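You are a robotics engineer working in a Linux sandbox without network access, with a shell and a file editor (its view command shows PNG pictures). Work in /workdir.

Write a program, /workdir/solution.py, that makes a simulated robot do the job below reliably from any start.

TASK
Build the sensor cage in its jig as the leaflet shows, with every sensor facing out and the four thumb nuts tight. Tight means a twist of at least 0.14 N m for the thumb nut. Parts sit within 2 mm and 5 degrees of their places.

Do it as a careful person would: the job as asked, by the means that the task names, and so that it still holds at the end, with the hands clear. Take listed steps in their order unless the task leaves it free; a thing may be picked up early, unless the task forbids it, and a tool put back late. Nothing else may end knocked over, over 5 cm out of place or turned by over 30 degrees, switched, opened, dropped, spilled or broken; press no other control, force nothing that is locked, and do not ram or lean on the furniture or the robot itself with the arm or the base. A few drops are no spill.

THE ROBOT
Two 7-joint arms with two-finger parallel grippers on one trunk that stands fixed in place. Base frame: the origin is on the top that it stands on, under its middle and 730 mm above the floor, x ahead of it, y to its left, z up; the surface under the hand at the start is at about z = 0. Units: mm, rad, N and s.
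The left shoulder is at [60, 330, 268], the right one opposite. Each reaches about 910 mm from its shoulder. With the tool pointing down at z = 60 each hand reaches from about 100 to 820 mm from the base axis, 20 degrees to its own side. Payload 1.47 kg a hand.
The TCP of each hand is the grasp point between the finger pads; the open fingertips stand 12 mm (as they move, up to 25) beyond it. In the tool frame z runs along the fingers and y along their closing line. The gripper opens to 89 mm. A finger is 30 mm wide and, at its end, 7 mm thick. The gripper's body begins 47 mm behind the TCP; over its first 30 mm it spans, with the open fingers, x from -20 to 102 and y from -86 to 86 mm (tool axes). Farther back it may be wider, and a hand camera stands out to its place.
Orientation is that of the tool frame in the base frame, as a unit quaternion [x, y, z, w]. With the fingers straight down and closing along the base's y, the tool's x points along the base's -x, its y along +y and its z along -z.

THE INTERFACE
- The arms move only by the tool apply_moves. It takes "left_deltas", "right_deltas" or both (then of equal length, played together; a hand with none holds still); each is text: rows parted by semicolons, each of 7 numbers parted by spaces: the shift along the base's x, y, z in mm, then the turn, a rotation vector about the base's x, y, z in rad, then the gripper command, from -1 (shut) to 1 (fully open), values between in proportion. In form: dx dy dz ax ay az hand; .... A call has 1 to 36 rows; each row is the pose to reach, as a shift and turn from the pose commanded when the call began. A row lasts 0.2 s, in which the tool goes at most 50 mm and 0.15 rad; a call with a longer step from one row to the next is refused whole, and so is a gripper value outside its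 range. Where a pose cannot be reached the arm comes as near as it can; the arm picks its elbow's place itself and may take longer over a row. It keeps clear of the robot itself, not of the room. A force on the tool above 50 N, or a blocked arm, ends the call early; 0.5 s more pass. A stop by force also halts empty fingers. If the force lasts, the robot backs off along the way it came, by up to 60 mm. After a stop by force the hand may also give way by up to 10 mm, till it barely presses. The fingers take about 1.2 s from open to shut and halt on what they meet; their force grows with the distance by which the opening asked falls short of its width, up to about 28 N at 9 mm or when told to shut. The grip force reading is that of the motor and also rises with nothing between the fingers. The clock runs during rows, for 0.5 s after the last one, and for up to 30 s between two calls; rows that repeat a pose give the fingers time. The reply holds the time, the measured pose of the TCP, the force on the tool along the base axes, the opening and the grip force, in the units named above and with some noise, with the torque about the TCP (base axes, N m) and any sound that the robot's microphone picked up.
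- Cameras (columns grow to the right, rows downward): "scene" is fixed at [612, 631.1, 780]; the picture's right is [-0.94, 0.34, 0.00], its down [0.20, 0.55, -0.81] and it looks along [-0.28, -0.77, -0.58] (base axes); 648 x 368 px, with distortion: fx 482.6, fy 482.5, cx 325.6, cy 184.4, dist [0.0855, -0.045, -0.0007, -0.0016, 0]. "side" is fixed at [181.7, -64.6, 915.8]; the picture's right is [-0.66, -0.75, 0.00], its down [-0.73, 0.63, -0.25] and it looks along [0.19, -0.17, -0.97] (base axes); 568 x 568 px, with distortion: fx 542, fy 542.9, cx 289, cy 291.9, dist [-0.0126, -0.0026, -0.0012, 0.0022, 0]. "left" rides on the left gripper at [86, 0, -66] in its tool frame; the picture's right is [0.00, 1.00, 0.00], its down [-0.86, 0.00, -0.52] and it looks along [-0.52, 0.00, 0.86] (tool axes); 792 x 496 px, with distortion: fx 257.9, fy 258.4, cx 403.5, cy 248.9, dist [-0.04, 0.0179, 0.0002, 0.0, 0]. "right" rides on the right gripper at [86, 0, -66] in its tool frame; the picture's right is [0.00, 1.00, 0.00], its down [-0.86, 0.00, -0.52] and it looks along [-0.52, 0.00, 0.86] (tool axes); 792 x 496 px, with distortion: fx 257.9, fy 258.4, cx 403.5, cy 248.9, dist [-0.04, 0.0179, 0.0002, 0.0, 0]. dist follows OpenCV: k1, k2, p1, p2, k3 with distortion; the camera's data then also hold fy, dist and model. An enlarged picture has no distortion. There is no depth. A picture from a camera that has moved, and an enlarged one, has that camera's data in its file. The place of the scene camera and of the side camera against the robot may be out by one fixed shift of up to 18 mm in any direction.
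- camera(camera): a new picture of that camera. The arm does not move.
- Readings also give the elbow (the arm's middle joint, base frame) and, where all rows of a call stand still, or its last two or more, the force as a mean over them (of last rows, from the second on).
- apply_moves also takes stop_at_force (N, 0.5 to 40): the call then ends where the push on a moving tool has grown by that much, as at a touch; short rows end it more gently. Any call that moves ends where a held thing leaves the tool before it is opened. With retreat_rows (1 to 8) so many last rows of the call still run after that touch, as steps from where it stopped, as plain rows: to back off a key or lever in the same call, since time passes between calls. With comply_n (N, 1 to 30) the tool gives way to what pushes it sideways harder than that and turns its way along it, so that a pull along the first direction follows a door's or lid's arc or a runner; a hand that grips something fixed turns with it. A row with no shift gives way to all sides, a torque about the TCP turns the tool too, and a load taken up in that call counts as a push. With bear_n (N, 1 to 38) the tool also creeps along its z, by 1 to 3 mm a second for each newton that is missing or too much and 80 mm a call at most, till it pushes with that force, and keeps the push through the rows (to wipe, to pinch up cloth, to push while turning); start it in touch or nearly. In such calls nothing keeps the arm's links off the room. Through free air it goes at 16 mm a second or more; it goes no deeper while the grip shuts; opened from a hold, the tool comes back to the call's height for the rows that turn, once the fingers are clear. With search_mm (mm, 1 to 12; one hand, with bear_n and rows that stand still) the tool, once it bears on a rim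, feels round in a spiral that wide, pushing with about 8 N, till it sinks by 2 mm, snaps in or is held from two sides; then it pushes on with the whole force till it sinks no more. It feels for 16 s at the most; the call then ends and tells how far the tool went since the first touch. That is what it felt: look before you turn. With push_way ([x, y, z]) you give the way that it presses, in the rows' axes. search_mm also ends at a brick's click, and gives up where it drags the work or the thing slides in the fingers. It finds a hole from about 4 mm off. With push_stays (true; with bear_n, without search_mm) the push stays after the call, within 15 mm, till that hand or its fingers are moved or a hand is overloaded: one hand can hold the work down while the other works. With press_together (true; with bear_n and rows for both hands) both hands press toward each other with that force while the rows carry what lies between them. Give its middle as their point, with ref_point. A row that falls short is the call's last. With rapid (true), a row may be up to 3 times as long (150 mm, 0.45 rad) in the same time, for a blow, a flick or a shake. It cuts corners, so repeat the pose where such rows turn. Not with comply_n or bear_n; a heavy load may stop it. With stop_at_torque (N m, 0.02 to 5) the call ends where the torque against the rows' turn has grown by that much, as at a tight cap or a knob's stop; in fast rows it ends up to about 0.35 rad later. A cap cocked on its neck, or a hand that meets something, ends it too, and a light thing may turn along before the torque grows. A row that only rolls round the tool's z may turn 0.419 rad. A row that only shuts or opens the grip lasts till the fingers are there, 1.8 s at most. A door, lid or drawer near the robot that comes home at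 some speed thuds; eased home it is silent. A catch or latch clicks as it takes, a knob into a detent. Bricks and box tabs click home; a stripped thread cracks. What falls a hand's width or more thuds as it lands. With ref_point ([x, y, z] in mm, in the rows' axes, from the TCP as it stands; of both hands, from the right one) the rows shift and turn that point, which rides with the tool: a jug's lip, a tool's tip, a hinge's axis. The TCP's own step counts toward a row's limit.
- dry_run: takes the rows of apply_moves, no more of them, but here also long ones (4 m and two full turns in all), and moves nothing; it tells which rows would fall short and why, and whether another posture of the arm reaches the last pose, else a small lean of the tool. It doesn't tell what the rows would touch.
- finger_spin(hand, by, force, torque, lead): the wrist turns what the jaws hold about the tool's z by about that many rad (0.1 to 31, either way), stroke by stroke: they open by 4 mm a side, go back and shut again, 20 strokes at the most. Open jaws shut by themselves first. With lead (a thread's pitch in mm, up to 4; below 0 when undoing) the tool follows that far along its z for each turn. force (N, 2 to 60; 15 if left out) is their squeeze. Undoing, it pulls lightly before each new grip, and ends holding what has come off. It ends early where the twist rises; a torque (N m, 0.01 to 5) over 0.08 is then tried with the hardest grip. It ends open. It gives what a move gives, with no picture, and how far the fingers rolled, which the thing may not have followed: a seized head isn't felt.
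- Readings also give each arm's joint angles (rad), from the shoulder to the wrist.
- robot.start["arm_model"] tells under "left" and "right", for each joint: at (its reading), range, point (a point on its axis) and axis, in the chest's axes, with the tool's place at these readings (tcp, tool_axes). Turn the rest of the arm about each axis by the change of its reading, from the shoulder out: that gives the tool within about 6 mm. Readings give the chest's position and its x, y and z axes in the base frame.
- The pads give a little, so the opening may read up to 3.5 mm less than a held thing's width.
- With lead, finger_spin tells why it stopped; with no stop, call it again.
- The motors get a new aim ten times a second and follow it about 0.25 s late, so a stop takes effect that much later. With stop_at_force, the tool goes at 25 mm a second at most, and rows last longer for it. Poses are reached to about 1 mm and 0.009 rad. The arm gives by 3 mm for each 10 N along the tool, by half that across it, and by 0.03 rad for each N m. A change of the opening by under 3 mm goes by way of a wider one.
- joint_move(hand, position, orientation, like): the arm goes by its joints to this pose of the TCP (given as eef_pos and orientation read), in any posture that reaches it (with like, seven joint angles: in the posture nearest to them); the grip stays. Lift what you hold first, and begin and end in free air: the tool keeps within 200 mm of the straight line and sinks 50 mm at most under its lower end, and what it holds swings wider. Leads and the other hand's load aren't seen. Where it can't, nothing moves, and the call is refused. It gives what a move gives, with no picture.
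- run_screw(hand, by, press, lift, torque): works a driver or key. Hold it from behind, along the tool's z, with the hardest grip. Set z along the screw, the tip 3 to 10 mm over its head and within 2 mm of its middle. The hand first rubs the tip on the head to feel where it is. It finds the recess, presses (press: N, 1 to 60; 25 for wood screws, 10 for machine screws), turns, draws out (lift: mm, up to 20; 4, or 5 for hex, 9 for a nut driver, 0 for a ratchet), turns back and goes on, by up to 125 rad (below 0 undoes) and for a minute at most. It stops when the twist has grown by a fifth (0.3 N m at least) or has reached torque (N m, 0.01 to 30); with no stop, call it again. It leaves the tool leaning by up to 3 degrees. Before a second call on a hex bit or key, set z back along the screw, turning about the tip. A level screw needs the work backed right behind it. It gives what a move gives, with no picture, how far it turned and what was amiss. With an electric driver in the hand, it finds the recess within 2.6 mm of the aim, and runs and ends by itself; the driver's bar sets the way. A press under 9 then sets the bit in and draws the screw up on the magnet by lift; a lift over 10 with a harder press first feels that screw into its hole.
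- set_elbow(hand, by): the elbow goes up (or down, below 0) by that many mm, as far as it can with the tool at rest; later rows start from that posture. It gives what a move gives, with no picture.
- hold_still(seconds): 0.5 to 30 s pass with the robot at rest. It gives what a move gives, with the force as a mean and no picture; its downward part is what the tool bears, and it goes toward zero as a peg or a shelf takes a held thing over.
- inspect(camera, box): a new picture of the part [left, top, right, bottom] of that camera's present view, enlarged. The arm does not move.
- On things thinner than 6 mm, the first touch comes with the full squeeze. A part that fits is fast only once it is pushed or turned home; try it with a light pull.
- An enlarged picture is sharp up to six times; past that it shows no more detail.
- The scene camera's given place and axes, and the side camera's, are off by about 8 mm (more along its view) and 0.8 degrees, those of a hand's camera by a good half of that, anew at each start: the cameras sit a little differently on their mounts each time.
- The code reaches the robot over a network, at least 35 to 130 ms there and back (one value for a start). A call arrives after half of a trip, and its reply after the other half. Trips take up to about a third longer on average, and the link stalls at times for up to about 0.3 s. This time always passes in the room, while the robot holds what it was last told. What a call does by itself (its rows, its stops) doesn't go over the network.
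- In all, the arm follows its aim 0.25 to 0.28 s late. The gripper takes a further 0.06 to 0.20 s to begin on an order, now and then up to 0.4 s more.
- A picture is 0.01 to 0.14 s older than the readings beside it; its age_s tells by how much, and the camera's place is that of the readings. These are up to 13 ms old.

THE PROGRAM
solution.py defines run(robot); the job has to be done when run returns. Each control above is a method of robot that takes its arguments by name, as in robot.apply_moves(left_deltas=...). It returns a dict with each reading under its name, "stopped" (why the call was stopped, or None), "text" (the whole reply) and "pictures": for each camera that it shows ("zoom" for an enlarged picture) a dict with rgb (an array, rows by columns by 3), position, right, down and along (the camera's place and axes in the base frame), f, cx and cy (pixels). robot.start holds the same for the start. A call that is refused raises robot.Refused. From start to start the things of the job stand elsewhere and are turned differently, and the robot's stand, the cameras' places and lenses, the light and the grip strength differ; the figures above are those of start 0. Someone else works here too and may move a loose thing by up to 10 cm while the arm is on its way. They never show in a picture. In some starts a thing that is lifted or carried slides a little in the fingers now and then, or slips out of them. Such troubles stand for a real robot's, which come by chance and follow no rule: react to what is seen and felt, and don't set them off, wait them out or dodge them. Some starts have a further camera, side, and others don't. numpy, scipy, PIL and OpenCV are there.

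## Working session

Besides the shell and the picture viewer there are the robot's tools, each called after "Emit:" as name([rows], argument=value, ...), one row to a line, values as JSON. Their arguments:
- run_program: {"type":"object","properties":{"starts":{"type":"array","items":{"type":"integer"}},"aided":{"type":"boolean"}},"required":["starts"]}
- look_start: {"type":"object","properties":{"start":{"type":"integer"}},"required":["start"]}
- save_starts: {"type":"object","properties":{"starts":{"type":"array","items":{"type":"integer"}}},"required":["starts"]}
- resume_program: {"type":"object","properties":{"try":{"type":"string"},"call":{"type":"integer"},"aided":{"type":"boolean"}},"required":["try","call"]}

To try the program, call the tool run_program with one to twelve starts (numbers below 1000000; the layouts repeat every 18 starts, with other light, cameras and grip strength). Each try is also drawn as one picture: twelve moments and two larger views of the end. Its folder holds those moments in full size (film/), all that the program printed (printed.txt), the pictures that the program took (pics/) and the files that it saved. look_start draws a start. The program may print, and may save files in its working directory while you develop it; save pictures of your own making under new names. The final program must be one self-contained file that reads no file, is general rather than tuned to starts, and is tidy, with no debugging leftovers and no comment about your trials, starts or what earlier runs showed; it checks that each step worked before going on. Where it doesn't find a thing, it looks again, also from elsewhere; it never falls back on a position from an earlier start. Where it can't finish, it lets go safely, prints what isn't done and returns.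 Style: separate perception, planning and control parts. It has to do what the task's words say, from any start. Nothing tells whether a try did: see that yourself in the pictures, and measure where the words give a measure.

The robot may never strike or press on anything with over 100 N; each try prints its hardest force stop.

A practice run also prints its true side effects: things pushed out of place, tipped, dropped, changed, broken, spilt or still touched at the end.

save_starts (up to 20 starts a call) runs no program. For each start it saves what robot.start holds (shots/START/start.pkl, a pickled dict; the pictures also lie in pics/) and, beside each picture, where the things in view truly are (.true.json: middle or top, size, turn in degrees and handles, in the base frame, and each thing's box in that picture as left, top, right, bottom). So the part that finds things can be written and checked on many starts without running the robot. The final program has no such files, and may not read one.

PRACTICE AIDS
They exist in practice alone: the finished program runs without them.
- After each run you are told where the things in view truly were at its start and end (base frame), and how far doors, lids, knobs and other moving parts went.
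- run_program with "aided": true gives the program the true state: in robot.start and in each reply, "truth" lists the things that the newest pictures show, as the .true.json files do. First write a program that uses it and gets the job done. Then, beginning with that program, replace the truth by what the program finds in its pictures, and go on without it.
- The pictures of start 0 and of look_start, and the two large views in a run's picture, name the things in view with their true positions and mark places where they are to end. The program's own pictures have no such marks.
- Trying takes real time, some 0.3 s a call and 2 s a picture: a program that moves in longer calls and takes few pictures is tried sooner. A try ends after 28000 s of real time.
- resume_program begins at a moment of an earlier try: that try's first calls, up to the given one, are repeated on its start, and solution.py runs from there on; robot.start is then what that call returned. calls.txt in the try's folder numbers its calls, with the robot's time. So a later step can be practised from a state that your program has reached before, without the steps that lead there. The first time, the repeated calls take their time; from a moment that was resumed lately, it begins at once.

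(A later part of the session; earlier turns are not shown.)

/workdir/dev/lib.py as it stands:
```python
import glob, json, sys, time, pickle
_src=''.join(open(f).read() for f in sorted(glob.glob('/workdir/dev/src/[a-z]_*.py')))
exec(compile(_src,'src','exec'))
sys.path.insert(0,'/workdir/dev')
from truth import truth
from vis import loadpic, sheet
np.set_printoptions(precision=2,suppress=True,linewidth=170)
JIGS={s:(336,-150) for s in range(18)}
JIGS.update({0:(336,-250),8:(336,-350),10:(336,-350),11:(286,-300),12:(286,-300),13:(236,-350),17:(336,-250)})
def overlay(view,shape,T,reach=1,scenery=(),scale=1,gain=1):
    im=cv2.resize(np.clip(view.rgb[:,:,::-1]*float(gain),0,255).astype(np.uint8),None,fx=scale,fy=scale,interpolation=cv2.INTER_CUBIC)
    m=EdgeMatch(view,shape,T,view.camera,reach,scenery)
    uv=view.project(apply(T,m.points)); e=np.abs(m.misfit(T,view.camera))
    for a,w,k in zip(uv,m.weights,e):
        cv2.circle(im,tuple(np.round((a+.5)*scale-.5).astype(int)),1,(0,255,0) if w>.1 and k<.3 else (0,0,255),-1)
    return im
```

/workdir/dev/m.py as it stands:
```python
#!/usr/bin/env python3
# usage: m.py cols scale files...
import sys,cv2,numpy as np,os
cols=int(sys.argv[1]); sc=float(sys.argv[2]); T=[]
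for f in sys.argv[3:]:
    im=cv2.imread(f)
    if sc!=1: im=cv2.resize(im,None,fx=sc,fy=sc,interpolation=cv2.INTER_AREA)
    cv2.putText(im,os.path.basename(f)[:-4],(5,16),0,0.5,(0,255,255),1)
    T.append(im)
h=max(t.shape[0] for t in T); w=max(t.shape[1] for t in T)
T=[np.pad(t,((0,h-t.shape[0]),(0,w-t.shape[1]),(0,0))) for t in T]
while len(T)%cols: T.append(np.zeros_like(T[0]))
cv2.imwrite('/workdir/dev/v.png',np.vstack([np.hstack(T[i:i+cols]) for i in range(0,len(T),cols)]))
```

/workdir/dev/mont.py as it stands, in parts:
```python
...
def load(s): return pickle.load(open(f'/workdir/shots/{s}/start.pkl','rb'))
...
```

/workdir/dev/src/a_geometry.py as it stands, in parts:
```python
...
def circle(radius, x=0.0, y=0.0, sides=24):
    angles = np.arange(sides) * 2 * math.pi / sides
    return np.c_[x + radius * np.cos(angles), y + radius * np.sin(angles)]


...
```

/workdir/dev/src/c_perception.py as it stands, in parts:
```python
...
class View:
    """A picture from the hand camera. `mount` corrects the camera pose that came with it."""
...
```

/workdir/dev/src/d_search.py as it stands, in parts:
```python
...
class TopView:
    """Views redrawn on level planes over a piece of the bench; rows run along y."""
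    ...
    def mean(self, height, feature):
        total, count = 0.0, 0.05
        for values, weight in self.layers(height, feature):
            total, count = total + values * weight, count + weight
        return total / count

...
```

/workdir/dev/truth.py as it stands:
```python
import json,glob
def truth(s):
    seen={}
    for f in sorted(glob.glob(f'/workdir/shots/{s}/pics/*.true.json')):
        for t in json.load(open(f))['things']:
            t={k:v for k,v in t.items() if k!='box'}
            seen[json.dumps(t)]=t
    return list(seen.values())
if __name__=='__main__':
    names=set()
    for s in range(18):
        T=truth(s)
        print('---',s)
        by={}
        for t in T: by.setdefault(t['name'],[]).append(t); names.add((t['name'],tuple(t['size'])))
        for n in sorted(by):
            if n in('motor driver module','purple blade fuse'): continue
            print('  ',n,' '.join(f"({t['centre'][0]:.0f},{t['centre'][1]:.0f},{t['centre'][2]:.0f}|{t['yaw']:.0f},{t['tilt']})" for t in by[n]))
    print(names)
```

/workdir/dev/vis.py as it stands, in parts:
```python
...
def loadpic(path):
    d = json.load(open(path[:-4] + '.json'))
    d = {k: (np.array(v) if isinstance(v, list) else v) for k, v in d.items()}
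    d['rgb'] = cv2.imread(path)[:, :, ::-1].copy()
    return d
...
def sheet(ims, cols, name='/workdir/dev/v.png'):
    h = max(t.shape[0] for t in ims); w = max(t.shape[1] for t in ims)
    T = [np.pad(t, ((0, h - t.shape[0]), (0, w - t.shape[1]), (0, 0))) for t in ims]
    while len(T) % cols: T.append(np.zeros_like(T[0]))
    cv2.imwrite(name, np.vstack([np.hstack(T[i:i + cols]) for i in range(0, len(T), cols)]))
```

```bash
cd /workdir; W=420 dev/lg 011_start4 0 101 | cut -c1-520
```

```text
['stopped', 'text', 'time', 'left_eef_pos', 'left_orientation', 'left_contact_force', 'left_ft_torque', 'left_width', 'left_grasp_force', 'left_joint angles', 'left_elbow', 'right_eef_pos', 'right_orientation', 'right_contact_force', 'right_ft_torque', 'right_width', 'right_grasp_force', 'right_joint angles', 'right_elbow', "right joints allow a turn about the tool's z of", 'chest position', 'chest axes', 'pictures',
2 519s joint find>examine [335.1 -149.7 260.5] F [-0.1 0.2 -0.5] T [-0.01 -0.02 0.02] w 16.2 0.0 el -280 [-0.15 -0.63 0.59 2.41 0.35 1.29 1.88] 
3 523s joint find>examine [335.5 -149.7 259.5] F [-0.3 -0.2 0.] T [0.02 0.02 0.01] w 16.2 0.0 el -286 [-0.11 -0.61 0.56 2.41 0.33 1.28 -0.94] 
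4 525s joint find>examine [279.3 -322.5 174.9] F [-0.6 0.2 0.] T [0.01 0.02 0.02] w 16.2 0.0 el -297 [-0.14 -0.65 0.3 2.72 0.01 1.29 -0.96] 
6 527s joint find>examine [279.5 -322.8 174.6] F [0. 0.9 -0.5] T [0. 0.01 0.] w 16.2 0.1 el -291 [-0.17 -0.65 0.32 2.72 0.02 1.29 -0.27] 
 FIT 1 lid find>examine [5, 7] [245.01 -350.34 -0.31] yaw -95.7 up [-0.33 -0.57] moved [0.76 -0.11 -0.31] [0.27 0.6 0.26] sup 0.59
8 533s joint pick>travel [284.5 -340. 174.5] F [0.2 -0.5 -0.7] T [0.02 0. 0.] w 16.2 0.0 el -280 [-0.29 -0.59 0.29 2.68 0.07 1.31 -0.39] 
9 534s apply pick [257.6 -346.6 87.2] F [-0.5 -0.2 0.4] T [0. -0.02 0.] w 38.1 0.0 el -287 
 FIT 2 lid pick [5, 7, 10] [245.06 -350.16 -0.1] yaw -95.8 up [-0.42 -0.39] moved [-0.18 0.03 0.21] [0.11 -0.18 -0.1] sup 0.57
11 536s apply pick [252.3 -347.9 67.9] F [0.1 0.8 -0.3] T [0.02 0.02 -0.03] w 38.1 0.1 el -289 
12 539s apply pick sf6 [244. -350.7 38.2] F [-0.3 0.9 1.] T [0.03 -0.01 0.05] w 38.1 0.0 el -296 
13 541s apply pick [244. -350.7 38.2] F [-0.32 0.14 0.33] T [0.05 -0.07 0.02] w 22.2 27.0 el -296 
14 543s apply pick [244.5 -351. 58.4] F [-0.8 -0.2 -0.4] T [-0.02 -0.02 0.01] w 22.2 26.9 el -290 
15 545s apply pick [286.7 -339.5 205.9] F [-0.4 -0.1 -0.6] T [0. 0.01 0.] w 22.2 26.9 el -282 
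 FIT 3 lid pick>in_hand [16] [288.03 -338.67 167.33] yaw -95.8 up [-0.07 -0.15] moved [-0.54 0.6 0.14] [-0.2 -0.33 -0.] sup 0.76
17 547s joint place>travel [334.3 -151. 206.6] F [-0.3 -0.4 -0.4] T [0.04 0.01 0.02] w 22.2 26.5 el -298 [-0.08 -0.25 0.58 2.29 0.16 1.37 0.01] 
18 550s apply place [333.3 -150. 146.8] F [-0.3 1. -0.5] T [0. 0. -0.02] w 22.2 26.7 el -297 
 FIT 4 lid place>in_hand [19] [333.83 -149.32 108.66] yaw -89.5 up [0.45 0.31] moved [-0.6 0.53 0.13] [-0.13 -0.34 0.1] sup 0.72
20 552s apply place [333.9 -149.8 137.] F [-0.7 0.6 -0.4] T [0.01 -0.03 -0.03] w 22.2 26.9 el -300 
21 553s apply place [333.8 -150. 136.] F [-0.6 0.9 -0.3] T [-0.01 -0.01 0.] w 22.2 27.5 el -301 
22 556s apply place sf5 [335. -150.1 128.6] F [0. -0.3 -0.7] T [-0.02 0.02 0.] w 22.2 26.4 el -298 
23 558s apply place sf10 [334.7 -149.9 123.9] F [-1.2 -0.1 7.8] T [0.02 0.02 0.03] w 22.2 27.3 el -302 
24 560s apply place [334.8 -149.9 123.9] F [-1.67 -0.45 7.9] T [0.04 0.04 0.01] w 22.2 26.7 el -302 
25 562s apply place [334.7 -149.9 123.9] F [0.27 0.22 0.21] T [-0.01 0.01 0.01] w 37.8 0.1 el -300 
26 563s apply place [333.6 -150. 176.] F [0. -0.4 -0.1] T [0.02 0.05 0.] w 37.8 0.0 el -302 
 FIT 5 lid place [27] [334.88 -149.56 84.79] yaw 0.5 up [-0.07 -0.05] moved [-0.4 0.21 -1.71] [0.05 -0.07 0.26] sup 0.67
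28 566s joint find>examine [334.9 -149.6 260.1] F [0.3 0.2 -0.2] T [-0.01 0.01 0.01] w 37.8 0.1 el -276 [-0.18 -0.64 0.61 2.41 0.36 1.3 0.03] 
29 567s joint find>examine [479.2 -194.2 346.9] F [-0.5 0. 0.6] T [0.02 0. -0.01] w 37.8 0.0 el -277 [-0.2 -0.57 0.62 2.37 -0.31 0.79 0.09] 
30 569s joint find>examine [533.7 -111.3 429.3] F [0.1 0.8 -0.1] T [-0.01 0.02 0.] w 37.8 0.1 el -272 [-0.25 -0.53 0.65 2.33 -0.93 0.29 0.13] 
31 570s joint find>examine [480.3 -9.3 397.7] F [0.2 0.6 0.6] T [-0.04 0. -0.03] w 37.8 0.0 el -264 [-0.33 -0.49 0.7 2.3 -1.55 -0.23 0.17] 
32 572s joint find>examine [367.9 -33.7 293.4] F [-0.9 0.2 -0.4] T [-0.01 0.02 -0.02] w 37.8 0.0 el -266 [-0.37 -0.43 0.72 2.26 -2.22 -0.72 0.23] 
33 574s joint find>examine [269.1 -192.5 260.6] F [0.3 0.5 -0.5] T [0.02 -0.02 -0.02] w 37.8 0.1 el -267 [-0.41 -0.39 0.74 2.22 -2.86 -1.22 0.28] 
34 575s joint find>examine [230.9 -137.9 175.] F [-0.3 -0.4 0.1] T [-0.02 0.03 0.] w 37.8 0.1 el -259 [-0.43 -0.35 1.05 2.37 -2.78 -0.98 0.28] 
36 576s joint find>examine [268.6 -192.9 260.5] F [-0.3 -0.3 -0.4] T [-0.04 0.01 -0.02] w 37.8 0.1 el -268 [-0.41 -0.38 0.74 2.22 -2.87 -1.22 0.27] 
37 578s joint find>examine [368.5 -34.1 294.] F [0.1 -0.3 0.] T [-0.04 0. 0.02] w 37.8 0.0 el -267 [-0.37 -0.42 0.73 2.24 -2.24 -0.73 -0.19] 
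38 580s joint find>examine [480.7 -9.9 396.1] F [-0.6 -0.1 -0.1] T [-0.02 -0.02 0.02] w 37.8 0.2 el -262 [-0.33 -0.48 0.7 2.28 -1.64 -0.23 -0.63] 
39 581s joint find>examine [533.5 -111.4 429.4] F [0.8 0.3 0.3] T [-0.03 0. 0.01] w 37.8 0.1 el -273 [-0.24 -0.52 0.64 2.33 -0.97 0.3 -1.17] 
40 583s joint find>examine [478.3 -193.9 347.6] F [-0.7 0. 0.1] T [0.02 0. -0.01] w 37.8 0.1 el -281 [-0.16 -0.56 0.59 2.37 -0.33 0.8 -1.65] 
41 584s joint find>examine [335.2 -149.8 260.4] F [-0.3 0.1 0.1] T [0.01 -0.02 0.] w 37.8 0.1 el -288 [-0.1 -0.61 0.56 2.41 0.32 1.28 -2.13] 
42 586s joint find>examine [231.1 -137.5 175.3] F [-0.3 -0.4 0.4] T [0. 0.01 -0.03] w 37.8 0.0 el -248 [-0.17 -1.13 0.87 2.74 0.77 1.41 -2.11] 
 FIT 6 nut find>examine [35, 43] [230.05 -138.01 0.98] yaw 0.0 up [-0.59 1.31] moved [0.05 -0.21 0.98] [-1.31 -0.59 0.] sup 0.72
44 588s joint pick>travel [228.4 -134. 175.2] F [1. 0.8 0.1] T [-0.02 0.01 -0.06] w 37.8 0.0 el -261 [-0.11 -1.1 0.86 2.74 0.73 1.37 -2.55] 
45 590s apply pick [229.9 -136.5 67.] F [-0.5 -0.4 0.1] T [0.02 0.04 -0.02] w 28.8 0.0 el -293 
 FIT 7 nut pick [35, 43, 46] [230.08 -138.16 0.59] yaw 0.0 up [-0.61 1.55] moved [0.02 -0.13 -0.39] [-0.24 -0.03 -0.] sup 0.69
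47 591s apply pick [230.1 -139. 45.7] F [0.4 0.8 0.1] T [-0.01 -0.01 0.01] w 28.8 0.0 el -282 
48 594s apply pick sf6 [230.7 -137.7 28.7] F [-0.3 0.6 -0.2] T [0.01 0.05 0.02] w 28.8 0.1 el -290 
49 595s apply pick [230.8 -137.7 28.8] F [0.02 0. 0.09] T [0. 0.02 0.02] w 20.1 26.9 el -290 
50 597s apply pick [229.8 -137.7 48.6] F [-0.5 0.2 -0.3] T [-0.02 -0.02 0.05] w 20.1 27.3 el -298 
51 599s apply pick [228.1 -136.9 178.6] F [0.2 0.3 -0.6] T [0.03 0. -0.02] w 20.1 26.5 el -338 
 FIT 8 nut pick>in_hand [52] [226.79 -137.34 151.14] yaw 0.1 up [-0.65 1.44] moved [0.04 0.01 0.08] [0.02 0.01 -0.] sup 0.57
53 601s joint place>travel [380.2 -106.5 178.3] F [-0.7 -0.4 -0.2] T [-0.01 -0.03 -0.01] w 20.1 26.4 el -297 [-0.01 -0.25 0.59 2.41 0.17 0.95 -1.93] 
54 602s apply place [379.4 -106.8 136.2] F [-0.2 0. -0.8] T [-0.03 -0.03 0.] w 20.1 26.6 el -300 
 FIT 9 nut place>in_hand [55] [377.98 -105.96 107.99] yaw -19.6 up [0.07 -0.2] moved [0.01 -0.08 0.06] [0.04 0. -0.] sup 0.62
56 604s apply place [379.6 -106.4 127.4] F [0.2 -0.4 -0.2] T [0.02 -0.03 -0.01] w 20.1 27.1 el -299 
57 605s apply place [379.7 -106.5 126.3] F [-0.1 -0.6 -0.6] T [-0.02 0.01 0.05] w 20.1 27.2 el -299 
58 608s apply place sf5 [380.7 -106.7 121.1] F [-0.1 0.9 -0.1] T [-0.04 -0.05 0.01] w 20.1 26.6 el -298 stopped in row 12 F
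 FIT 10 nut place>in_hand [59] [379.22 -105.84 92.56] yaw -19.7 up [0.09 -0.18] moved [0.04 -0.27 0.09] [0.06 0.02 -0.] sup 0.71
60 673s finge place {'by': 31, 'force': 15, 'torque': 0.22, 'lead': 0.8} [380. -106.4 119.] F [0.09 0.06 0.1] T [0.04 0. 0.] w 30.7 0.0 el -222 
62 734s finge place {'by': 31, 'force': 15, 'torque': 0.22, 'lead': 0.8} [380.6 -106.2 115.9] F [0.12 0.16 -0.17] T [0. 0.01 -0.01] w 30.5 0.1 el -225 
64 779s finge place {'by': 31, 'force': 15, 'torque': 0.22, 'lead': 0.8} [380.2 -106.3 114.3] F [0.01 0.15 0.16] T [-0.01 0.04 0.] w 29.2 0.1 el -298 the twist at the wrist rose to the torque asked for 
66 792s finge place {'by': 31, 'force': 15, 'torque': 0.22, 'lead': 0.8} [380.5 -106.2 114.1] F [-0.13 0.01 -0.09] T [-0.01 -0.01 0.] w 29.2 0.1 el -298 the twist at the wrist rose to the torque asked for 
68 793s apply place [380.5 -106.2 114.1] F [-0.03 -0.24 -0.24] T [-0.01 0. 0.01] w 29.2 0.0 el -298 
69 794s apply place [379.7 -105.6 174.7] F [0. -0.4 -1.1] T [-0.02 -0.01 0.04] w 29.2 0.1 el -286 
 FIT 11 nut place [70] [379.71 -105.74 87.14] yaw 0.2 up [0.02 0.] moved [0.57 -0.12 -1.36] [-0. 0.02 -0.01] sup 0.78
71 796s joint find>examine [303.4 -252.7 175.3] F [0.2 0. 0.6] T [-0.01 0.01 0.01] w 29.2 0.2 el -243 [-0.31 -0.87 0.58 2.79 0.47 1.17 0.97] 
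73 799s joint find>examine [304.2 -251.9 175.5] F [-0.3 0.4 0.] T [0. 0.02 -0.04] w 29.2 0.1 el -241 [-0.33 -0.87 0.59 2.79 0.48 1.18 1.96] 
 FIT 12 nut find>examine [72, 74] [303.8 -251.44 -0.1] yaw 0.0 up [0.69 -0.48] moved [0.8 0.36 -0.1] [0.48 0.69 0.] sup 0.64
75 800s joint pick>travel [306.7 -252.6 175.1] F [-0.8 0.8 -1.] T [-0.05 -0.03 0.] w 29.2 0.1 el -236 [-0.35 -0.85 0.6 2.77 0.48 1.18 1.45] 
76 802s apply pick [303.9 -251.6 64.4] F [0.2 0.1 0.7] T [-0.01 -0.03 0.] w 29.2 0.1 el -253 
 FIT 13 nut pick [72, 74, 77] [303.82 -251.44 -0.11] yaw 0.0 up [0.75 -0.57] moved [0.02 -0. -0.01] [0.09 0.06 0.] sup 0.69
78 804s apply pick [303.8 -251.7 45.3] F [0.3 -0.2 -0.2] T [-0.02 0. 0.] w 29.2 0.1 el -262 
79 806s apply pick sf6 [304.5 -251.5 27.8] F [0. -0.1 -0.8] T [0.01 0.02 0.] w 29.2 0.1 el -267 
80 807s apply pick [304.5 -251.6 27.9] F [0.09 0.14 0.04] T [0.01 -0.01 0.] w 19.6 27.2 el -267 
81 809s apply pick [304.7 -251.1 47.2] F [0.2 -0.1 -1.6] T [0.01 0.01 -0.01] w 19.6 27.0 el -260 
82 811s apply pick [306.4 -253. 178.1] F [-0.3 -0.4 -1.1] T [-0.01 0.04 0.] w 19.6 26.2 el -237 
 FIT 14 nut pick>in_hand [83] [305.77 -252.76 150.07] yaw 0.2 up [0.8 -0.54] moved [0.22 0.15 0.2] [-0.02 0.03 -0.] sup 0.59
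84 813s joint place>travel [291. -105.6 178.3] F [0.2 -0.6 0.2] T [-0.01 -0.02 0.] w 19.6 26.4 el -259 [-0.19 -0.71 0.88 2.59 0.59 1.13 0.62] 
85 814s apply place [291.4 -105.8 135.4] F [0.5 -0.2 -0.3] T [0.02 0.02 -0.01] w 19.6 26.9 el -258 
 FIT 15 nut place>in_hand [86] [290.9 -105.46 107.77] yaw 70.1 up [-0.09 -0.14] moved [0.17 0.13 0.21] [-0. 0.02 0.] sup 0.56
87 816s apply place [290.5 -106.2 126.6] F [0.2 0.1 -0.7] T [0.03 0.01 -0.02] w 19.6 26.6 el -257 
88 817s apply place [290.5 -106. 125.6] F [0. -0.1 -0.5] T [-0.02 0. -0.04] w 19.6 27.0 el -257 
89 820s apply place sf5 [290.7 -105.6 119.9] F [1. 1. 0.6] T [-0.01 0.02 -0.01] w 19.2 27.0 el -252 stopped in row 12 F
 FIT 16 nut place>in_hand [90] [290.22 -105.3 92.1] yaw 70.2 up [-0.09 -0.06] moved [0.17 0.13 0.01] [-0.05 0.03 -0.01] sup 0.87
91 881s finge place {'by': 31, 'force': 15, 'torque': 0.22, 'lead': 0.8} [292.5 -105.5 118.1] F [0.02 -0.05 -0.1] T [0.04 0.03 -0.04] w 28.9 0.1 el -250 
93 950s finge place {'by': 31, 'force': 15, 'torque': 0.22, 'lead': 0.8} [291.4 -105.7 115.8] F [0.05 -0.12 0.08] T [-0.04 0.02 -0.03] w 28.9 0.0 el -250 
95 977s finge place {'by': 31, 'force': 15, 'torque': 0.22, 'lead': 0.8} [292.3 -106. 115.1] F [0.04 0.1 0.1] T [-0.01 0. -0.03] w 28.9 0.1 el -285 the twist at the wrist rose to the torque asked for 
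97 989s finge place {'by': 31, 'force': 15, 'torque': 0.22, 'lead': 0.8} [292.4 -105.7 114.9] F [-0.08 -0.08 0.06] T [-0.01 0. -0.03] w 29.8 0.1 el -284 the twist at the wrist rose to the torque asked for 
99 990s apply place [292.4 -105.7 114.9] F [0.08 -0.19 0.25] T [0. 0. -0.02] w 29.8 0.1 el -284 
100 992s apply place [290.7 -105.4 175.5] F [-0.8 0.4 0.4] T [0.01 0. -0.03] w 29.8 0.0 el -294 
 FIT 17 nut place [101] [291.66 -106.05 88.8] yaw 90.2 up [0.03 -0.01] moved [-0.14 -0.52 0.3] [0.03 -0.01 0.05] sup 0.97
```

View /workdir/runs/011_start4/film.png

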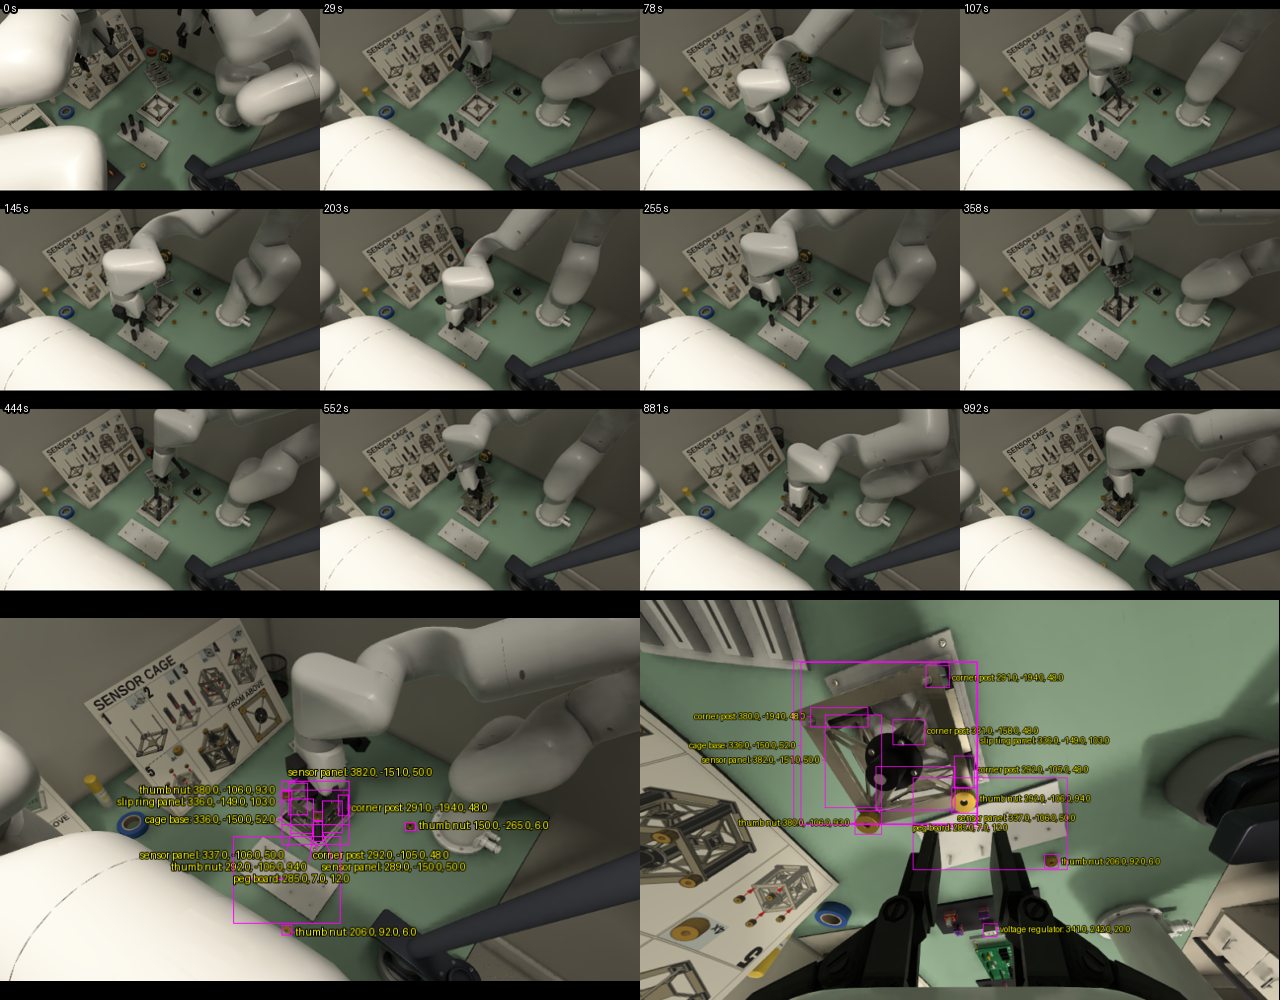

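```bash
cd /workdir; head -1 runs/011_start4/log.txt | cut -c330-900; W=260 dev/lg 010_start4 28 52; cat runs/011_start4/calls.txt | sed -n '335,345p'; ls runs/011_start4/pics | head -50 | tr '\n' ' '
```

```text
ght joints allow a turn about the tool's z of", 'chest position', 'chest axes', 'pictures', 'arm_model']
28 49s joint find>examine [335.5 -150.1 259.8] F [0.1 -0.8 0.4] T [0.04 0. -0.01] w 4.5 0.0 el -279 [-0.16 -0.63 0.59 2.4 0.35 1.29 1.77] 
29 51s joint find>examine [358.1 42.1 174.4] F [-0.3 0.3 -0.2] T [0.01 0.04 0.] w 4.5 0.1 el -270 [0.85 0.08 0.04 2.1 -0.01 0.96 1.77] 
31 54s joint find>examine [335.1 -150.7 259.5] F [0.1 -0.2 -0.6] T [-0.02 0. 0.04] w 4.5 0.2 el -278 [-0.15 -0.63 0.59 2.41 0.35 1.29 1.77] 
32 60s joint find>examine [335.8 -150.2 259.9] F [0.4 1. 0.3] T [0. 0. -0.01] w 4.5 0.0 el -289 [-0.08 -0.6 0.54 2.41 0.31 1.28 -2.89] 
33 61s joint find>examine [357.4 42.5 175.6] F [-0.5 0.1 -0.1] T [-0.05 -0.03 0.] w 4.5 0.1 el -302 [-0.24 0.21 1.19 2.1 -0.24 0.98 -2.94] 
 FIT 1 post find>examine [30, 34] [358.3 37.52 8.69] yaw 5.0 up [-0.2 0.35] moved [0.37 -0.71 0.69] [-0.36 -0.18 5.] sup 0.46
35 64s joint pick>travel [335.6 -150.5 259.9] F [-0.7 -0.7 0.7] T [-0.01 -0.01 -0.01] w 4.5 0.1 el -283 [-0.14 -0.62 0.58 2.41 0.34 1.29 -2.93] 
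36 71s joint pick>travel [335.7 -150.1 260.2] F [0.3 0.1 -0.4] T [0.01 -0.02 -0.05] w 4.5 0.1 el -276 [-0.16 -0.63 0.6 2.4 0.35 1.29 2.38] 
37 73s joint pick>travel [357.7 39.2 174.9] F [0.5 0.1 0.9] T [-0.01 0.02 0.01] w 4.5 0.0 el -272 [0.74 0.08 0.16 2.11 -0.03 0.96 2.4] 
38 74s apply pick [356.8 37.8 137.4] F [-0.4 -0.4 0.] T [0.01 -0.03 0.03] w 27.6 0.0 el -264 
 FIT 2 post pick [30, 34, 39] [358.69 38.36 7.27] yaw 5.3 up [-0.06 0.18] moved [0.46 0.81 -1.41] [0.18 0.12 0.31] sup 0.57
40 76s apply pick [357.7 38.8 117.8] F [0.2 0.2 -0.2] T [0.01 0.02 -0.02] w 27.6 0.1 el -258 
41 79s apply pick sf6 [357.7 38.7 78.3] F [0.6 0.4 -0.2] T [0.01 -0.01 -0.03] w 27.6 0.0 el -241 
42 81s apply pick [357.9 38.8 78.4] F [0.46 0.15 0.14] T [0.02 -0.04 -0.01] w 15.3 27.3 el -243 
43 82s apply pick [358.8 38.4 98.4] F [-0.2 0.1 -0.2] T [-0.01 -0.01 0.02] w 15.3 26.5 el -249 
44 84s apply pick [358.4 38.9 221.5] F [-0.8 0.2 0.1] T [-0.01 -0.03 -0.01] w 15.3 26.7 el -284 
 FIT 3 post pick>in_hand [45] [358.35 38.52 150.33] yaw 5.8 up [-0.04 0.67] moved [0.55 -0.12 0.19] [-0.64 -0.07 0.19] sup 0.76
46 87s joint place>travel [336. -150.6 259.9] F [0.4 0.4 0.2] T [-0.01 0.02 0.] w 4.9 1.1 el -277 [-0.16 -0.63 0.6 2.4 0.35 1.29 2.37] heard: thud
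47 88s joint place>travel [336.1 -150.4 260.] F [-0.1 -0.1 0.5] T [-0.03 0. -0.03] w 0.0 21.4 el -277 [-0.16 -0.63 0.6 2.4 0.35 1.29 2.37] stopped (right hand): the held thing left the tool
48 94s joint place>travel [379.2 -105.7 221.2] F [0. 0.2 -0.2] T [-0.02 -0.02 0.01] w 0.0 22.1 el -305 [0.03 -0.3 0.54 2.32 0.17 1.08 -2.67] 
49 96s apply place [379. -104.9 178.7] F [0.4 -0.2 0.2] T [0. 0.01 -0.02] w 0.0 22.0 el -302 
 FIT 4 post place>in_hand [50] [378. -104.98 107.49] yaw -89.8 up [-0.01 0.11] moved [0. -0. -0.] [0. 0. -0.] sup 0.00
51 97s apply place [379.3 -105.9 168.4] F [0.3 -0.1 0.2] T [-0.03 0. 0.01] w 0.0 21.9 el -303 
52 98s apply place [379.3 -106. 168.6] F [-0.2 0.5 -0.8] T [0.03 0.02 -0.01] w 0.0 21.5 el -303 
335 608.2 s apply_moves
336 608.4 s inspect
337 672.9 s finger_spin
338 673.0 s inspect
339 734.2 s finger_spin
340 734.4 s inspect
341 779.2 s finger_spin
342 779.4 s inspect
343 791.6 s finger_spin
344 791.8 s inspect
345 793.1 s apply_moves
319_right.json 319_right.png 324_zoom.json 324_zoom.png 326_zoom.json 326_zoom.png 329_zoom.json 329_zoom.png 335_zoom.json 335_zoom.png 338_zoom.json 338_zoom.png 347_zoom.json 347_zoom.png 355_zoom.json 355_zoom.png 364_zoom.json 364_zoom.png 367_zoom.json 367_zoom.png 373_zoom.json 373_zoom.png 376_zoom.json 376_zoom.png 380_zoom.json 380_zoom.png 383_zoom.json 383_zoom.png 386_zoom.json 386_zoom.png 389_zoom.json 389_zoom.png 391_zoom.json 391_zoom.png 394_zoom.json 394_zoom.png 396_zoom.json 396_zoom.png 398_zoom.json 398_zoom.png 401_zoom.json 401_zoom.png 407_zoom.json 407_zoom.png 410_zoom.json 410_zoom.png 415_zoom.json 415_zoom.png 418_zoom.json 418_zoom.png 
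```

```bash
cd /workdir; python dev/m.py 3 0.62 runs/011_start4/fit{003,004,005,008,009,010,011,016,017}.jpg
```

```text
(no output)
```

View /workdir/dev/v.png

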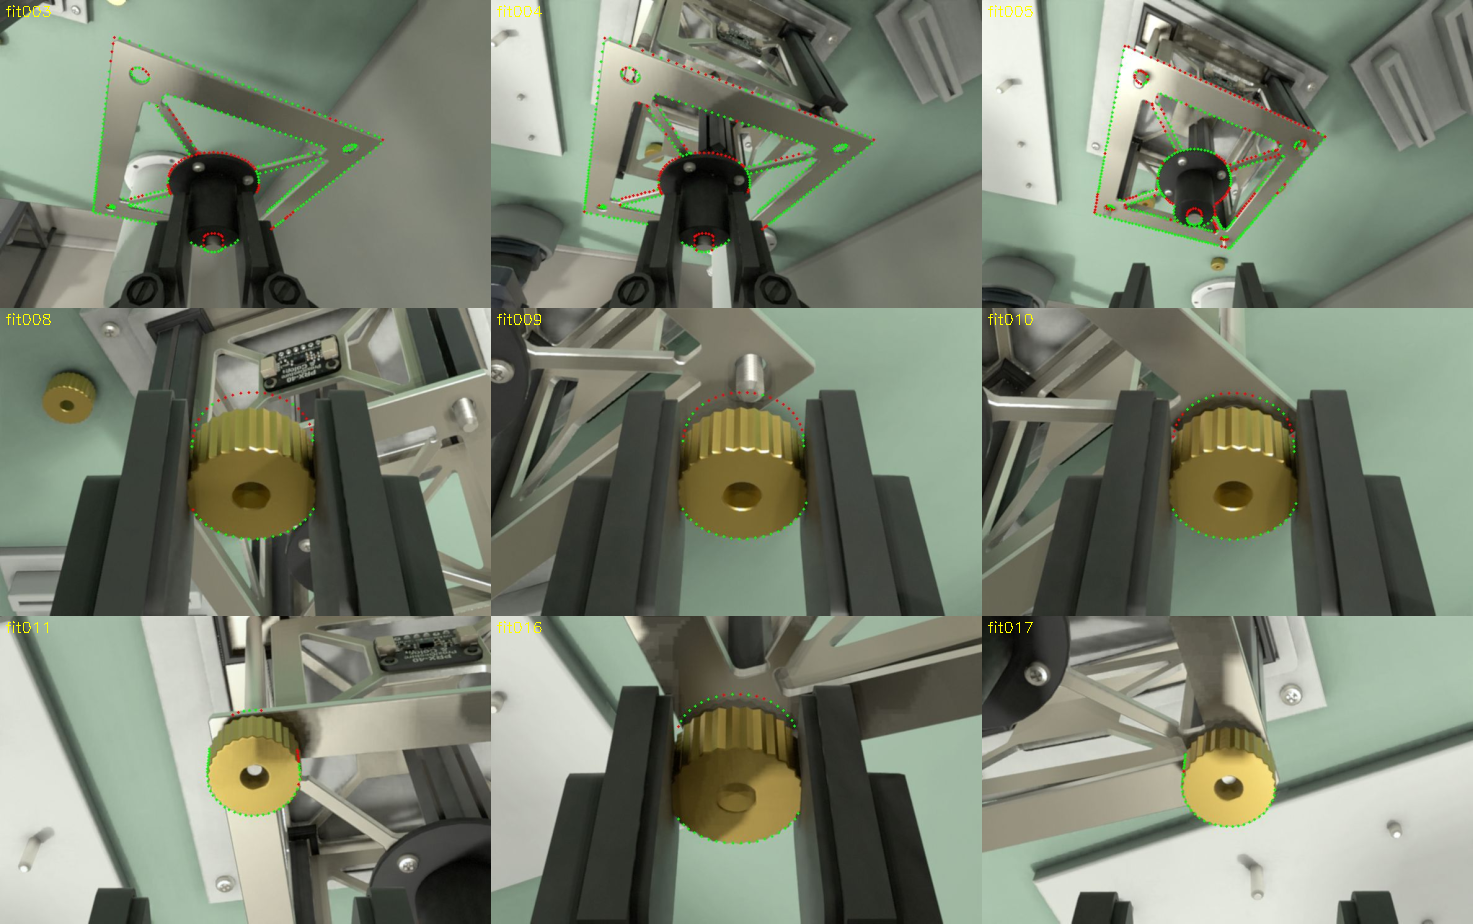

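```bash
cd /workdir; grep "FIT.* post" runs/010_start4/log.txt | cut -c1-190; python - <<'E'
import cv2,numpy as np
ims=[cv2.imread(f'/workdir/runs/010_start4/fit{k:03d}.jpg') for k in (7,12)]
print([i.shape for i in ims])
ims=[cv2.resize(i,None,fx=1600/i.shape[1],fy=1600/i.shape[1],interpolation=cv2.INTER_AREA) for i in ims]
cv2.imwrite('/workdir/dev/v.png',np.vstack(ims))
E
```

```text
   FIT 1 post find>examine [30, 34] [358.3   37.52   8.69] yaw 5.0 up [-0.2   0.35] moved [ 0.37 -0.71  0.69] [-0.36 -0.18  5.  ] sup 0.46
   FIT 2 post pick [30, 34, 39] [358.69  38.36   7.27] yaw 5.3 up [-0.06  0.18] moved [ 0.46  0.81 -1.41] [0.18 0.12 0.31] sup 0.57
   FIT 3 post pick>in_hand [45] [358.35  38.52 150.33] yaw 5.8 up [-0.04  0.67] moved [ 0.55 -0.12  0.19] [-0.64 -0.07  0.19] sup 0.76
   FIT 4 post place>in_hand [50] [ 378.   -104.98  107.49] yaw -89.8 up [-0.01  0.11] moved [ 0. -0. -0.] [ 0.  0. -0.] sup 0.00
   FIT 5 post place [59] [ 379.69 -105.55   11.35] yaw 0.0 up [0.04 0.06] moved [0.55 0.06 0.85] [-0.06  0.04 -0.17] sup 0.19
   FIT 6 post find>examine [63, 67] [306.64  32.58   7.06] yaw 15.3 up [ 0.1  -0.01] moved [-0.2  -0.4  -0.94] [0.04 0.09 0.25] sup 0.52
   FIT 7 post pick [63, 67, 72] [306.22  32.77   7.22] yaw 12.2 up [0.05 0.08] moved [-0.36  0.29  0.16] [-0.1  -0.02 -3.04] sup 0.52
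   FIT 8 post pick>in_hand [78] [305.94  34.35 150.35] yaw 12.6 up [ 0.04 -0.19] moved [0.58 0.74 0.16] [ 0.02 -0.09  0.28] sup 0.76
   FIT 9 post place>in_hand [81] [ 289.95 -105.68  107.98] yaw 0.7 up [0.49 0.03] moved [0.29 0.75 0.17] [-0.08  0.34  0.23] sup 0.75
   FIT 10 post place [90] [ 290.34 -105.32   10.36] yaw 90.0 up [ 0.3  -0.03] moved [ 0.59  0.8  -0.14] [ 0.3  -0.03 -0.2 ] sup 0.73
   FIT 11 post find>examine [94, 98] [309.62 -15.22   7.7 ] yaw 5.5 up [-0.11  0.07] moved [ 0.08 -0.25 -0.3 ] [-0.07 -0.11  5.47] sup 0.50
   FIT 12 post pick [94, 98, 101] [309.53 -15.16   7.6 ] yaw 5.5 up [-0.11  0.13] moved [-0.08  0.07 -0.09] [-0.07  0.    0.05] sup 0.61
   FIT 13 post pick>in_hand [107] [308.55 -16.47 149.59] yaw 5.5 up [-0.32  0.34] moved [ 0.17  0.23 -0.09] [-0.15 -0.33  0.  ] sup 0.70
   FIT 14 post place>in_hand [112] [ 290.87 -193.36  106.9 ] yaw 90.5 up [-0.3 -0.6] moved [ 0.17 -0.06 -0.15] [-0.3  -0.43  0.01] sup 0.81
   FIT 15 post place [121] [ 291.35 -194.09    9.27] yaw -179.8 up [-0.33  0.34] moved [ 0.08  0.18 -1.23] [0.35 0.33 0.02] sup 0.65
   FIT 16 post find>examine [125, 129] [361.17  -9.73   7.38] yaw 9.1 up [ 0.06 -0.01] moved [-0.83 -0.15 -0.62] [ 0.02  0.06 -5.86] sup 0.51
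   FIT 17 post pick [125, 129, 132] [361.1   -9.85   6.87] yaw 5.8 up [-0.03  0.24] moved [-0.09 -0.1  -0.51] [-0.26 -0.05 -3.38] sup 0.67
   FIT 18 post pick>in_hand [138] [360.74 -10.59 148.99] yaw 5.6 up [0.49 0.49] moved [0.23 0.26 0.06] [-0.54  0.26  0.05] sup 0.91
   FIT 19 post place>in_hand [143] [ 379.06 -192.52  108.02] yaw -179.7 up [-0.2  -0.85] moved [0.14 0.16 0.16] [-0.77  0.31  0.04] sup 0.90
   FIT 20 post place [152] [ 379.55 -194.26    9.2 ] yaw -90.1 up [-0.22  0.34] moved [ 0.64  0.12 -1.3 ] [ 0.22 -0.34 -0.3 ] sup 0.74
[(496, 2376, 3), (496, 2376, 3)]
```

View /workdir/dev/v.png

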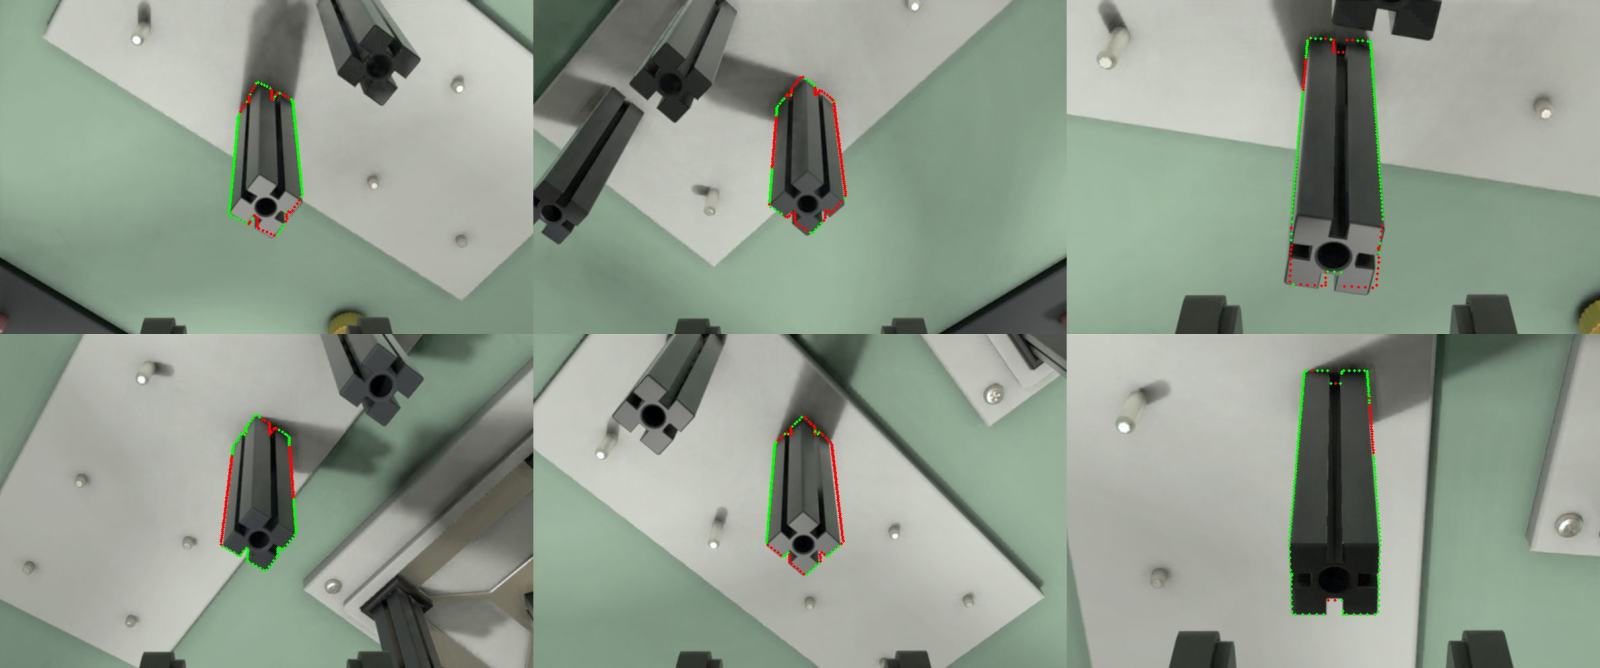

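```bash
cd /workdir/dev; cat vis.py | head -40; sed -n 1,30p t7.py; ls ../runs/008_start0/pics | tr '\n' ' '; python - <<'E'
import pickle,numpy as np
s=pickle.load(open('/workdir/shots/4/start.pkl','rb'))
print(s['arm_model']['right']['range']); print(s['arm_model']['right']['point'])
print(pickle.load(open('cal008.pkl','rb')).keys())
E
```

```text
import math
import cv2
import numpy as np
from scipy.spatial.transform import Rotation

def pose(p=(0, 0, 0), rotvec=(0, 0, 0)):
    T = np.eye(4)
    T[:3, :3] = cv2.Rodrigues(np.asarray(rotvec, float))[0]
    T[:3, 3] = p
    return T
def inv(T):
    Q = np.eye(4)
    Q[:3, :3] = T[:3, :3].T
    Q[:3, 3] = -T[:3, :3].T @ T[:3, 3]
    return Q
def apply(T, P): return np.asarray(P, float) @ T[:3, :3].T + T[:3, 3]
def unit(v): return v / (np.linalg.norm(v, axis=-1, keepdims=True) + 1e-12)

class View:
    def __init__(s, pic, mount=None):
        s.rgb = pic['rgb']
        s.f = np.array([pic['f'], pic.get('fy', pic['f'])])
        s.c = np.array([pic['cx'], pic['cy']])
        s.dist = pic.get('dist')
        s.given = np.eye(4)
        U, _, Vt = np.linalg.svd(np.column_stack([pic['right'], pic['down'], pic['along']]))
        s.given[:3, :3] = U @ Vt
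        s.given[:3, 3] = pic['position']
        s.mount = np.eye(4) if mount is None else mount
        s.size = np.array(s.rgb.shape[1::-1])
        s.img = cv2.GaussianBlur(np.sqrt(s.rgb.astype(np.float32) + 8), (0, 0), 0.7)
    @property
    def T(s): return s.given @ s.mount
    def pixel(s, Q):
        xy = Q[..., :2] / np.maximum(Q[..., 2:], 1e-3)
        if s.dist is not None:
            k1, k2, p1, p2, k3 = s.dist
            x, y = xy[..., 0], xy[..., 1]
            r2 = np.minimum(x * x + y * y, 5)
            g = 1 + r2 * (k1 + r2 * (k2 + r2 * k3))
from lib import *
st=pickle.load(open('/workdir/shots/13/start.pkl','rb'))
K=Kinematics(st,'right'); P=Planner(K)
for hub in [(336,-150,0),(336,-350,0),(359,-364,0),(357,-290,0)]:
    P.hub=np.array(hub,float)
    for fl in (False,True):
        for z in (175,230,260): print(hub,fl,z,K.posture(tool_at((*hub[:2],z),QUARTER),fl))
def dip(a,b):
    q0,q1=K.posture(tool_at(a,1.5)),K.posture(tool_at(b,1.5))
    T=[K.forward(q)[0] for q in np.linspace(q0,q1,11)]
    print(a,b,min(t[2,3] for t in T).round(),max(t[2,3] for t in T).round(),round(max(tilt_of(t) for t in T),2))
for b in [(520,80,175),(520,-540,175),(107,-6,175),(264,-545,175),(230,-234,175)]: dip((336,-150,175),b); dip((336,-350,175),b)
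dip((107,-6,175),(520,-540,175))
000_left.json 000_left.png 000_right.json 000_right.png 000_scene.json 000_scene.png 000_side.json 000_side.png 003_right.json 003_right.png 006_right.json 006_right.png 008_right.json 008_right.png 011_right.json 011_right.png 013_right.json 013_right.png 016_right.json 016_right.png [[-3.05433, 3.05433], [-2.02458, 2.05949], [-3.05433, 3.05433], [-0.05236, 3.15905], [-3.05433, 3.05433], [-1.65806, 3.10669], [-3.05433, 3.05433]]
[[60.0, -330.0, 0.0], [60.0, -330.0, 0.0], [-54.0, -96.2, 134.9], [-16.9, -99.4, 171.9], [264.4, -282.6, 274.9], [264.4, -282.6, 274.9], [322.4, -331.8, 178.0]]
dict_keys([0, 1, 2, 3, 22, 23, 24, 26, 27, 10, 29])
```

```bash
cd /workdir/dev; grep -n "def loadpic" -A14 vis.py; grep -n "def sheet" -A12 vis.py; sed -n 1,25p t6.py; python - <<'E'
import pickle,numpy as np
d=pickle.load(open('/workdir/dev/cal008.pkl','rb')); print(d[0])
E
```

```text
178:def loadpic(path):
179-    d = json.load(open(path[:-4] + '.json'))
180-    d = {k: (np.array(v) if isinstance(v, list) else v) for k, v in d.items()}
181-    d['rgb'] = cv2.imread(path)[:, :, ::-1].copy()
182-    return d
183-def rectify(view, T, w, h, ppm, grid=5, gain=1):
184-    u, v = np.meshgrid((np.arange(int(w * ppm)) + .5) / ppm - w / 2, h / 2 - (np.arange(int(h * ppm)) + .5) / ppm)
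185-    uv = view.project(apply(T, np.dstack([u, v, 0 * u])))
186-    im = np.clip(view.sample(uv, view.rgb).astype(float) * gain, 0, 255).astype(np.uint8)[:, :, ::-1].copy()
187-    if grid:
188-        for a in np.arange(-100, 101, grid):
189-            x = int(round((a + w / 2) * ppm)); y = int(round((h / 2 - a) * ppm))
190-            o = im.copy(); cv2.line(o, (x, 0), (x, im.shape[0]), (0, 0, 255)); cv2.line(o, (0, y), (im.shape[1], y), (0, 0, 255)); im = cv2.addWeighted(im, .7, o, .3, 0)
191-            cv2.putText(im, str(a), (x + 1, 10), 0, .35, (0, 255, 255)); cv2.putText(im, str(a), (0, y - 1), 0, .35, (0, 255, 255))
192-    return im
193:def sheet(ims, cols, name='/workdir/dev/v.png'):
194-    h = max(t.shape[0] for t in ims); w = max(t.shape[1] for t in ims)
195-    T = [np.pad(t, ((0, h - t.shape[0]), (0, w - t.shape[1]), (0, 0))) for t in ims]
196-    while len(T) % cols: T.append(np.zeros_like(T[0]))
197-    cv2.imwrite(name, np.vstack([np.hstack(T[i:i + cols]) for i in range(0, len(T), cols)]))
from lib import *
def near(T,name,x,y):
    c=[t for t in T if t['name']==name]
    return min(math.hypot(t['centre'][0]-x,t['centre'][1]-y) for t in c)
for s in (0,1,2,3,22,23,24,26,27,10,29):
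    fs=sorted(glob.glob(f'/workdir/runs/008_start{s}/pics/*right.png'))[1:]
    V=[View(loadpic(f),4.5,np.eye(4)) for f in fs]
    J=np.array(JIGS[s%18]); W=[];S=[]
    t0=time.time()
    for v in V:
        sc,x,y,w=search_jig(TopView([v],J-110,J+110,1.5))[0]
        if sc>.15: W.append(v); S.append(upright(x,y,0,wrap(w,QUARTER)))
    jig,mount,sup=calibrate(W,S[0],np.eye(4),[4,3,2,1.5],S)
    for v in V: v.mount=mount
    T=truth(s%18)
    top=TopView(V,jig[:2,3]-(330,330),jig[:2,3]+(260,330),2)
    r=search_posts(top,6)
    print(s,len(W),jig[:2,3]-J,round(sup,2),*[f'[{a:.2f} d{near(T,"corner post",x,y):.0f}]' for a,x,y,w in r],round(time.time()-t0,1))
(array([[ 9.99995522e-01,  2.99278178e-03,  0.00000000e+00,
         3.36003340e+02],
       [-2.99278178e-03,  9.99995522e-01,  0.00000000e+00,
        -2.49055739e+02],
       [ 0.00000000e+00,  0.00000000e+00,  1.00000000e+00,
         0.00000000e+00],
       [ 0.00000000e+00,  0.00000000e+00,  0.00000000e+00,
         1.00000000e+00]]), array([[ 9.99992912e-01,  2.23682889e-03, -3.02847843e-03,
         7.50912828e-02],
       [-2.24685679e-03,  9.99991992e-01, -3.31185657e-03,
         2.83349107e+00],
       [ 3.02104612e-03,  3.31863765e-03,  9.99989930e-01,
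        -1.19172769e-01],
       [ 0.00000000e+00,  0.00000000e+00,  0.00000000e+00,
         1.00000000e+00]]))
```

```bash
cd /workdir/dev; cat > t9.py <<'E'
from lib import *
CAL=pickle.load(open('cal008.pkl','rb'))
def hue(rgb):
    logs=np.log(cv2.blur(rgb,(3,3))+8)
    return logs-logs.mean(2,keepdims=True)
def mat(top,jig):
    layers=list(top.layers(0,hue))
    near=np.abs(np.hypot(top.x-jig[0,3],top.y-jig[1,3])-160)<50
    colour=np.median(np.vstack([h[near&(w>0.2)] for h,w in layers]),0)
    like=[(np.linalg.norm(h-colour,axis=2)<0.45*np.linalg.norm(colour))&(w>0.05) for h,w in layers]
    bare=ndimage.binary_opening(np.any(like,0),iterations=3)
    return bare,colour
ims=[]
for s in (0,1,2,3,22,23,24,26,27,10,29):
    fs=sorted(glob.glob(f'/workdir/runs/008_start{s}/pics/*right.png'))[1:]
    jig,mount=CAL[s]
    V=[View(loadpic(f),4.5,mount) for f in fs]
    top=TopView(V,jig[:2,3]-(440,440),jig[:2,3]+(400,400),2)
    bare,c=mat(top,jig); print(s,c)
    im=np.dstack([top.mean(0,lambda rgb:rgb[...,k]) for k in (2,1,0)]).astype(np.uint8)
    im[~bare]=(im[~bare]*0.6+np.array([0,0,90])).astype(np.uint8)
    for t in truth(s%18): cv2.circle(im,tuple(((np.array(t['centre'][:2])-top.low)/2).astype(int)),3,(0,255,255),-1)
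    ims.append(im[::-1].copy())
sheet(ims,4)
E
python t9.py
```

```text
0 [-0.02  0.09 -0.07]
1 [-0.02  0.1  -0.07]
2 [ 0.04  0.09 -0.13]
3 [-0.06  0.09 -0.02]
22 [-0.05  0.11 -0.05]
23 [-0.05  0.09 -0.05]
24 [-0.07  0.07 -0.  ]
26 [-0.06  0.1  -0.04]
27 [-0.05  0.11 -0.06]
10 [-0.06  0.09 -0.03]
29 [-0.06  0.11 -0.05]
```

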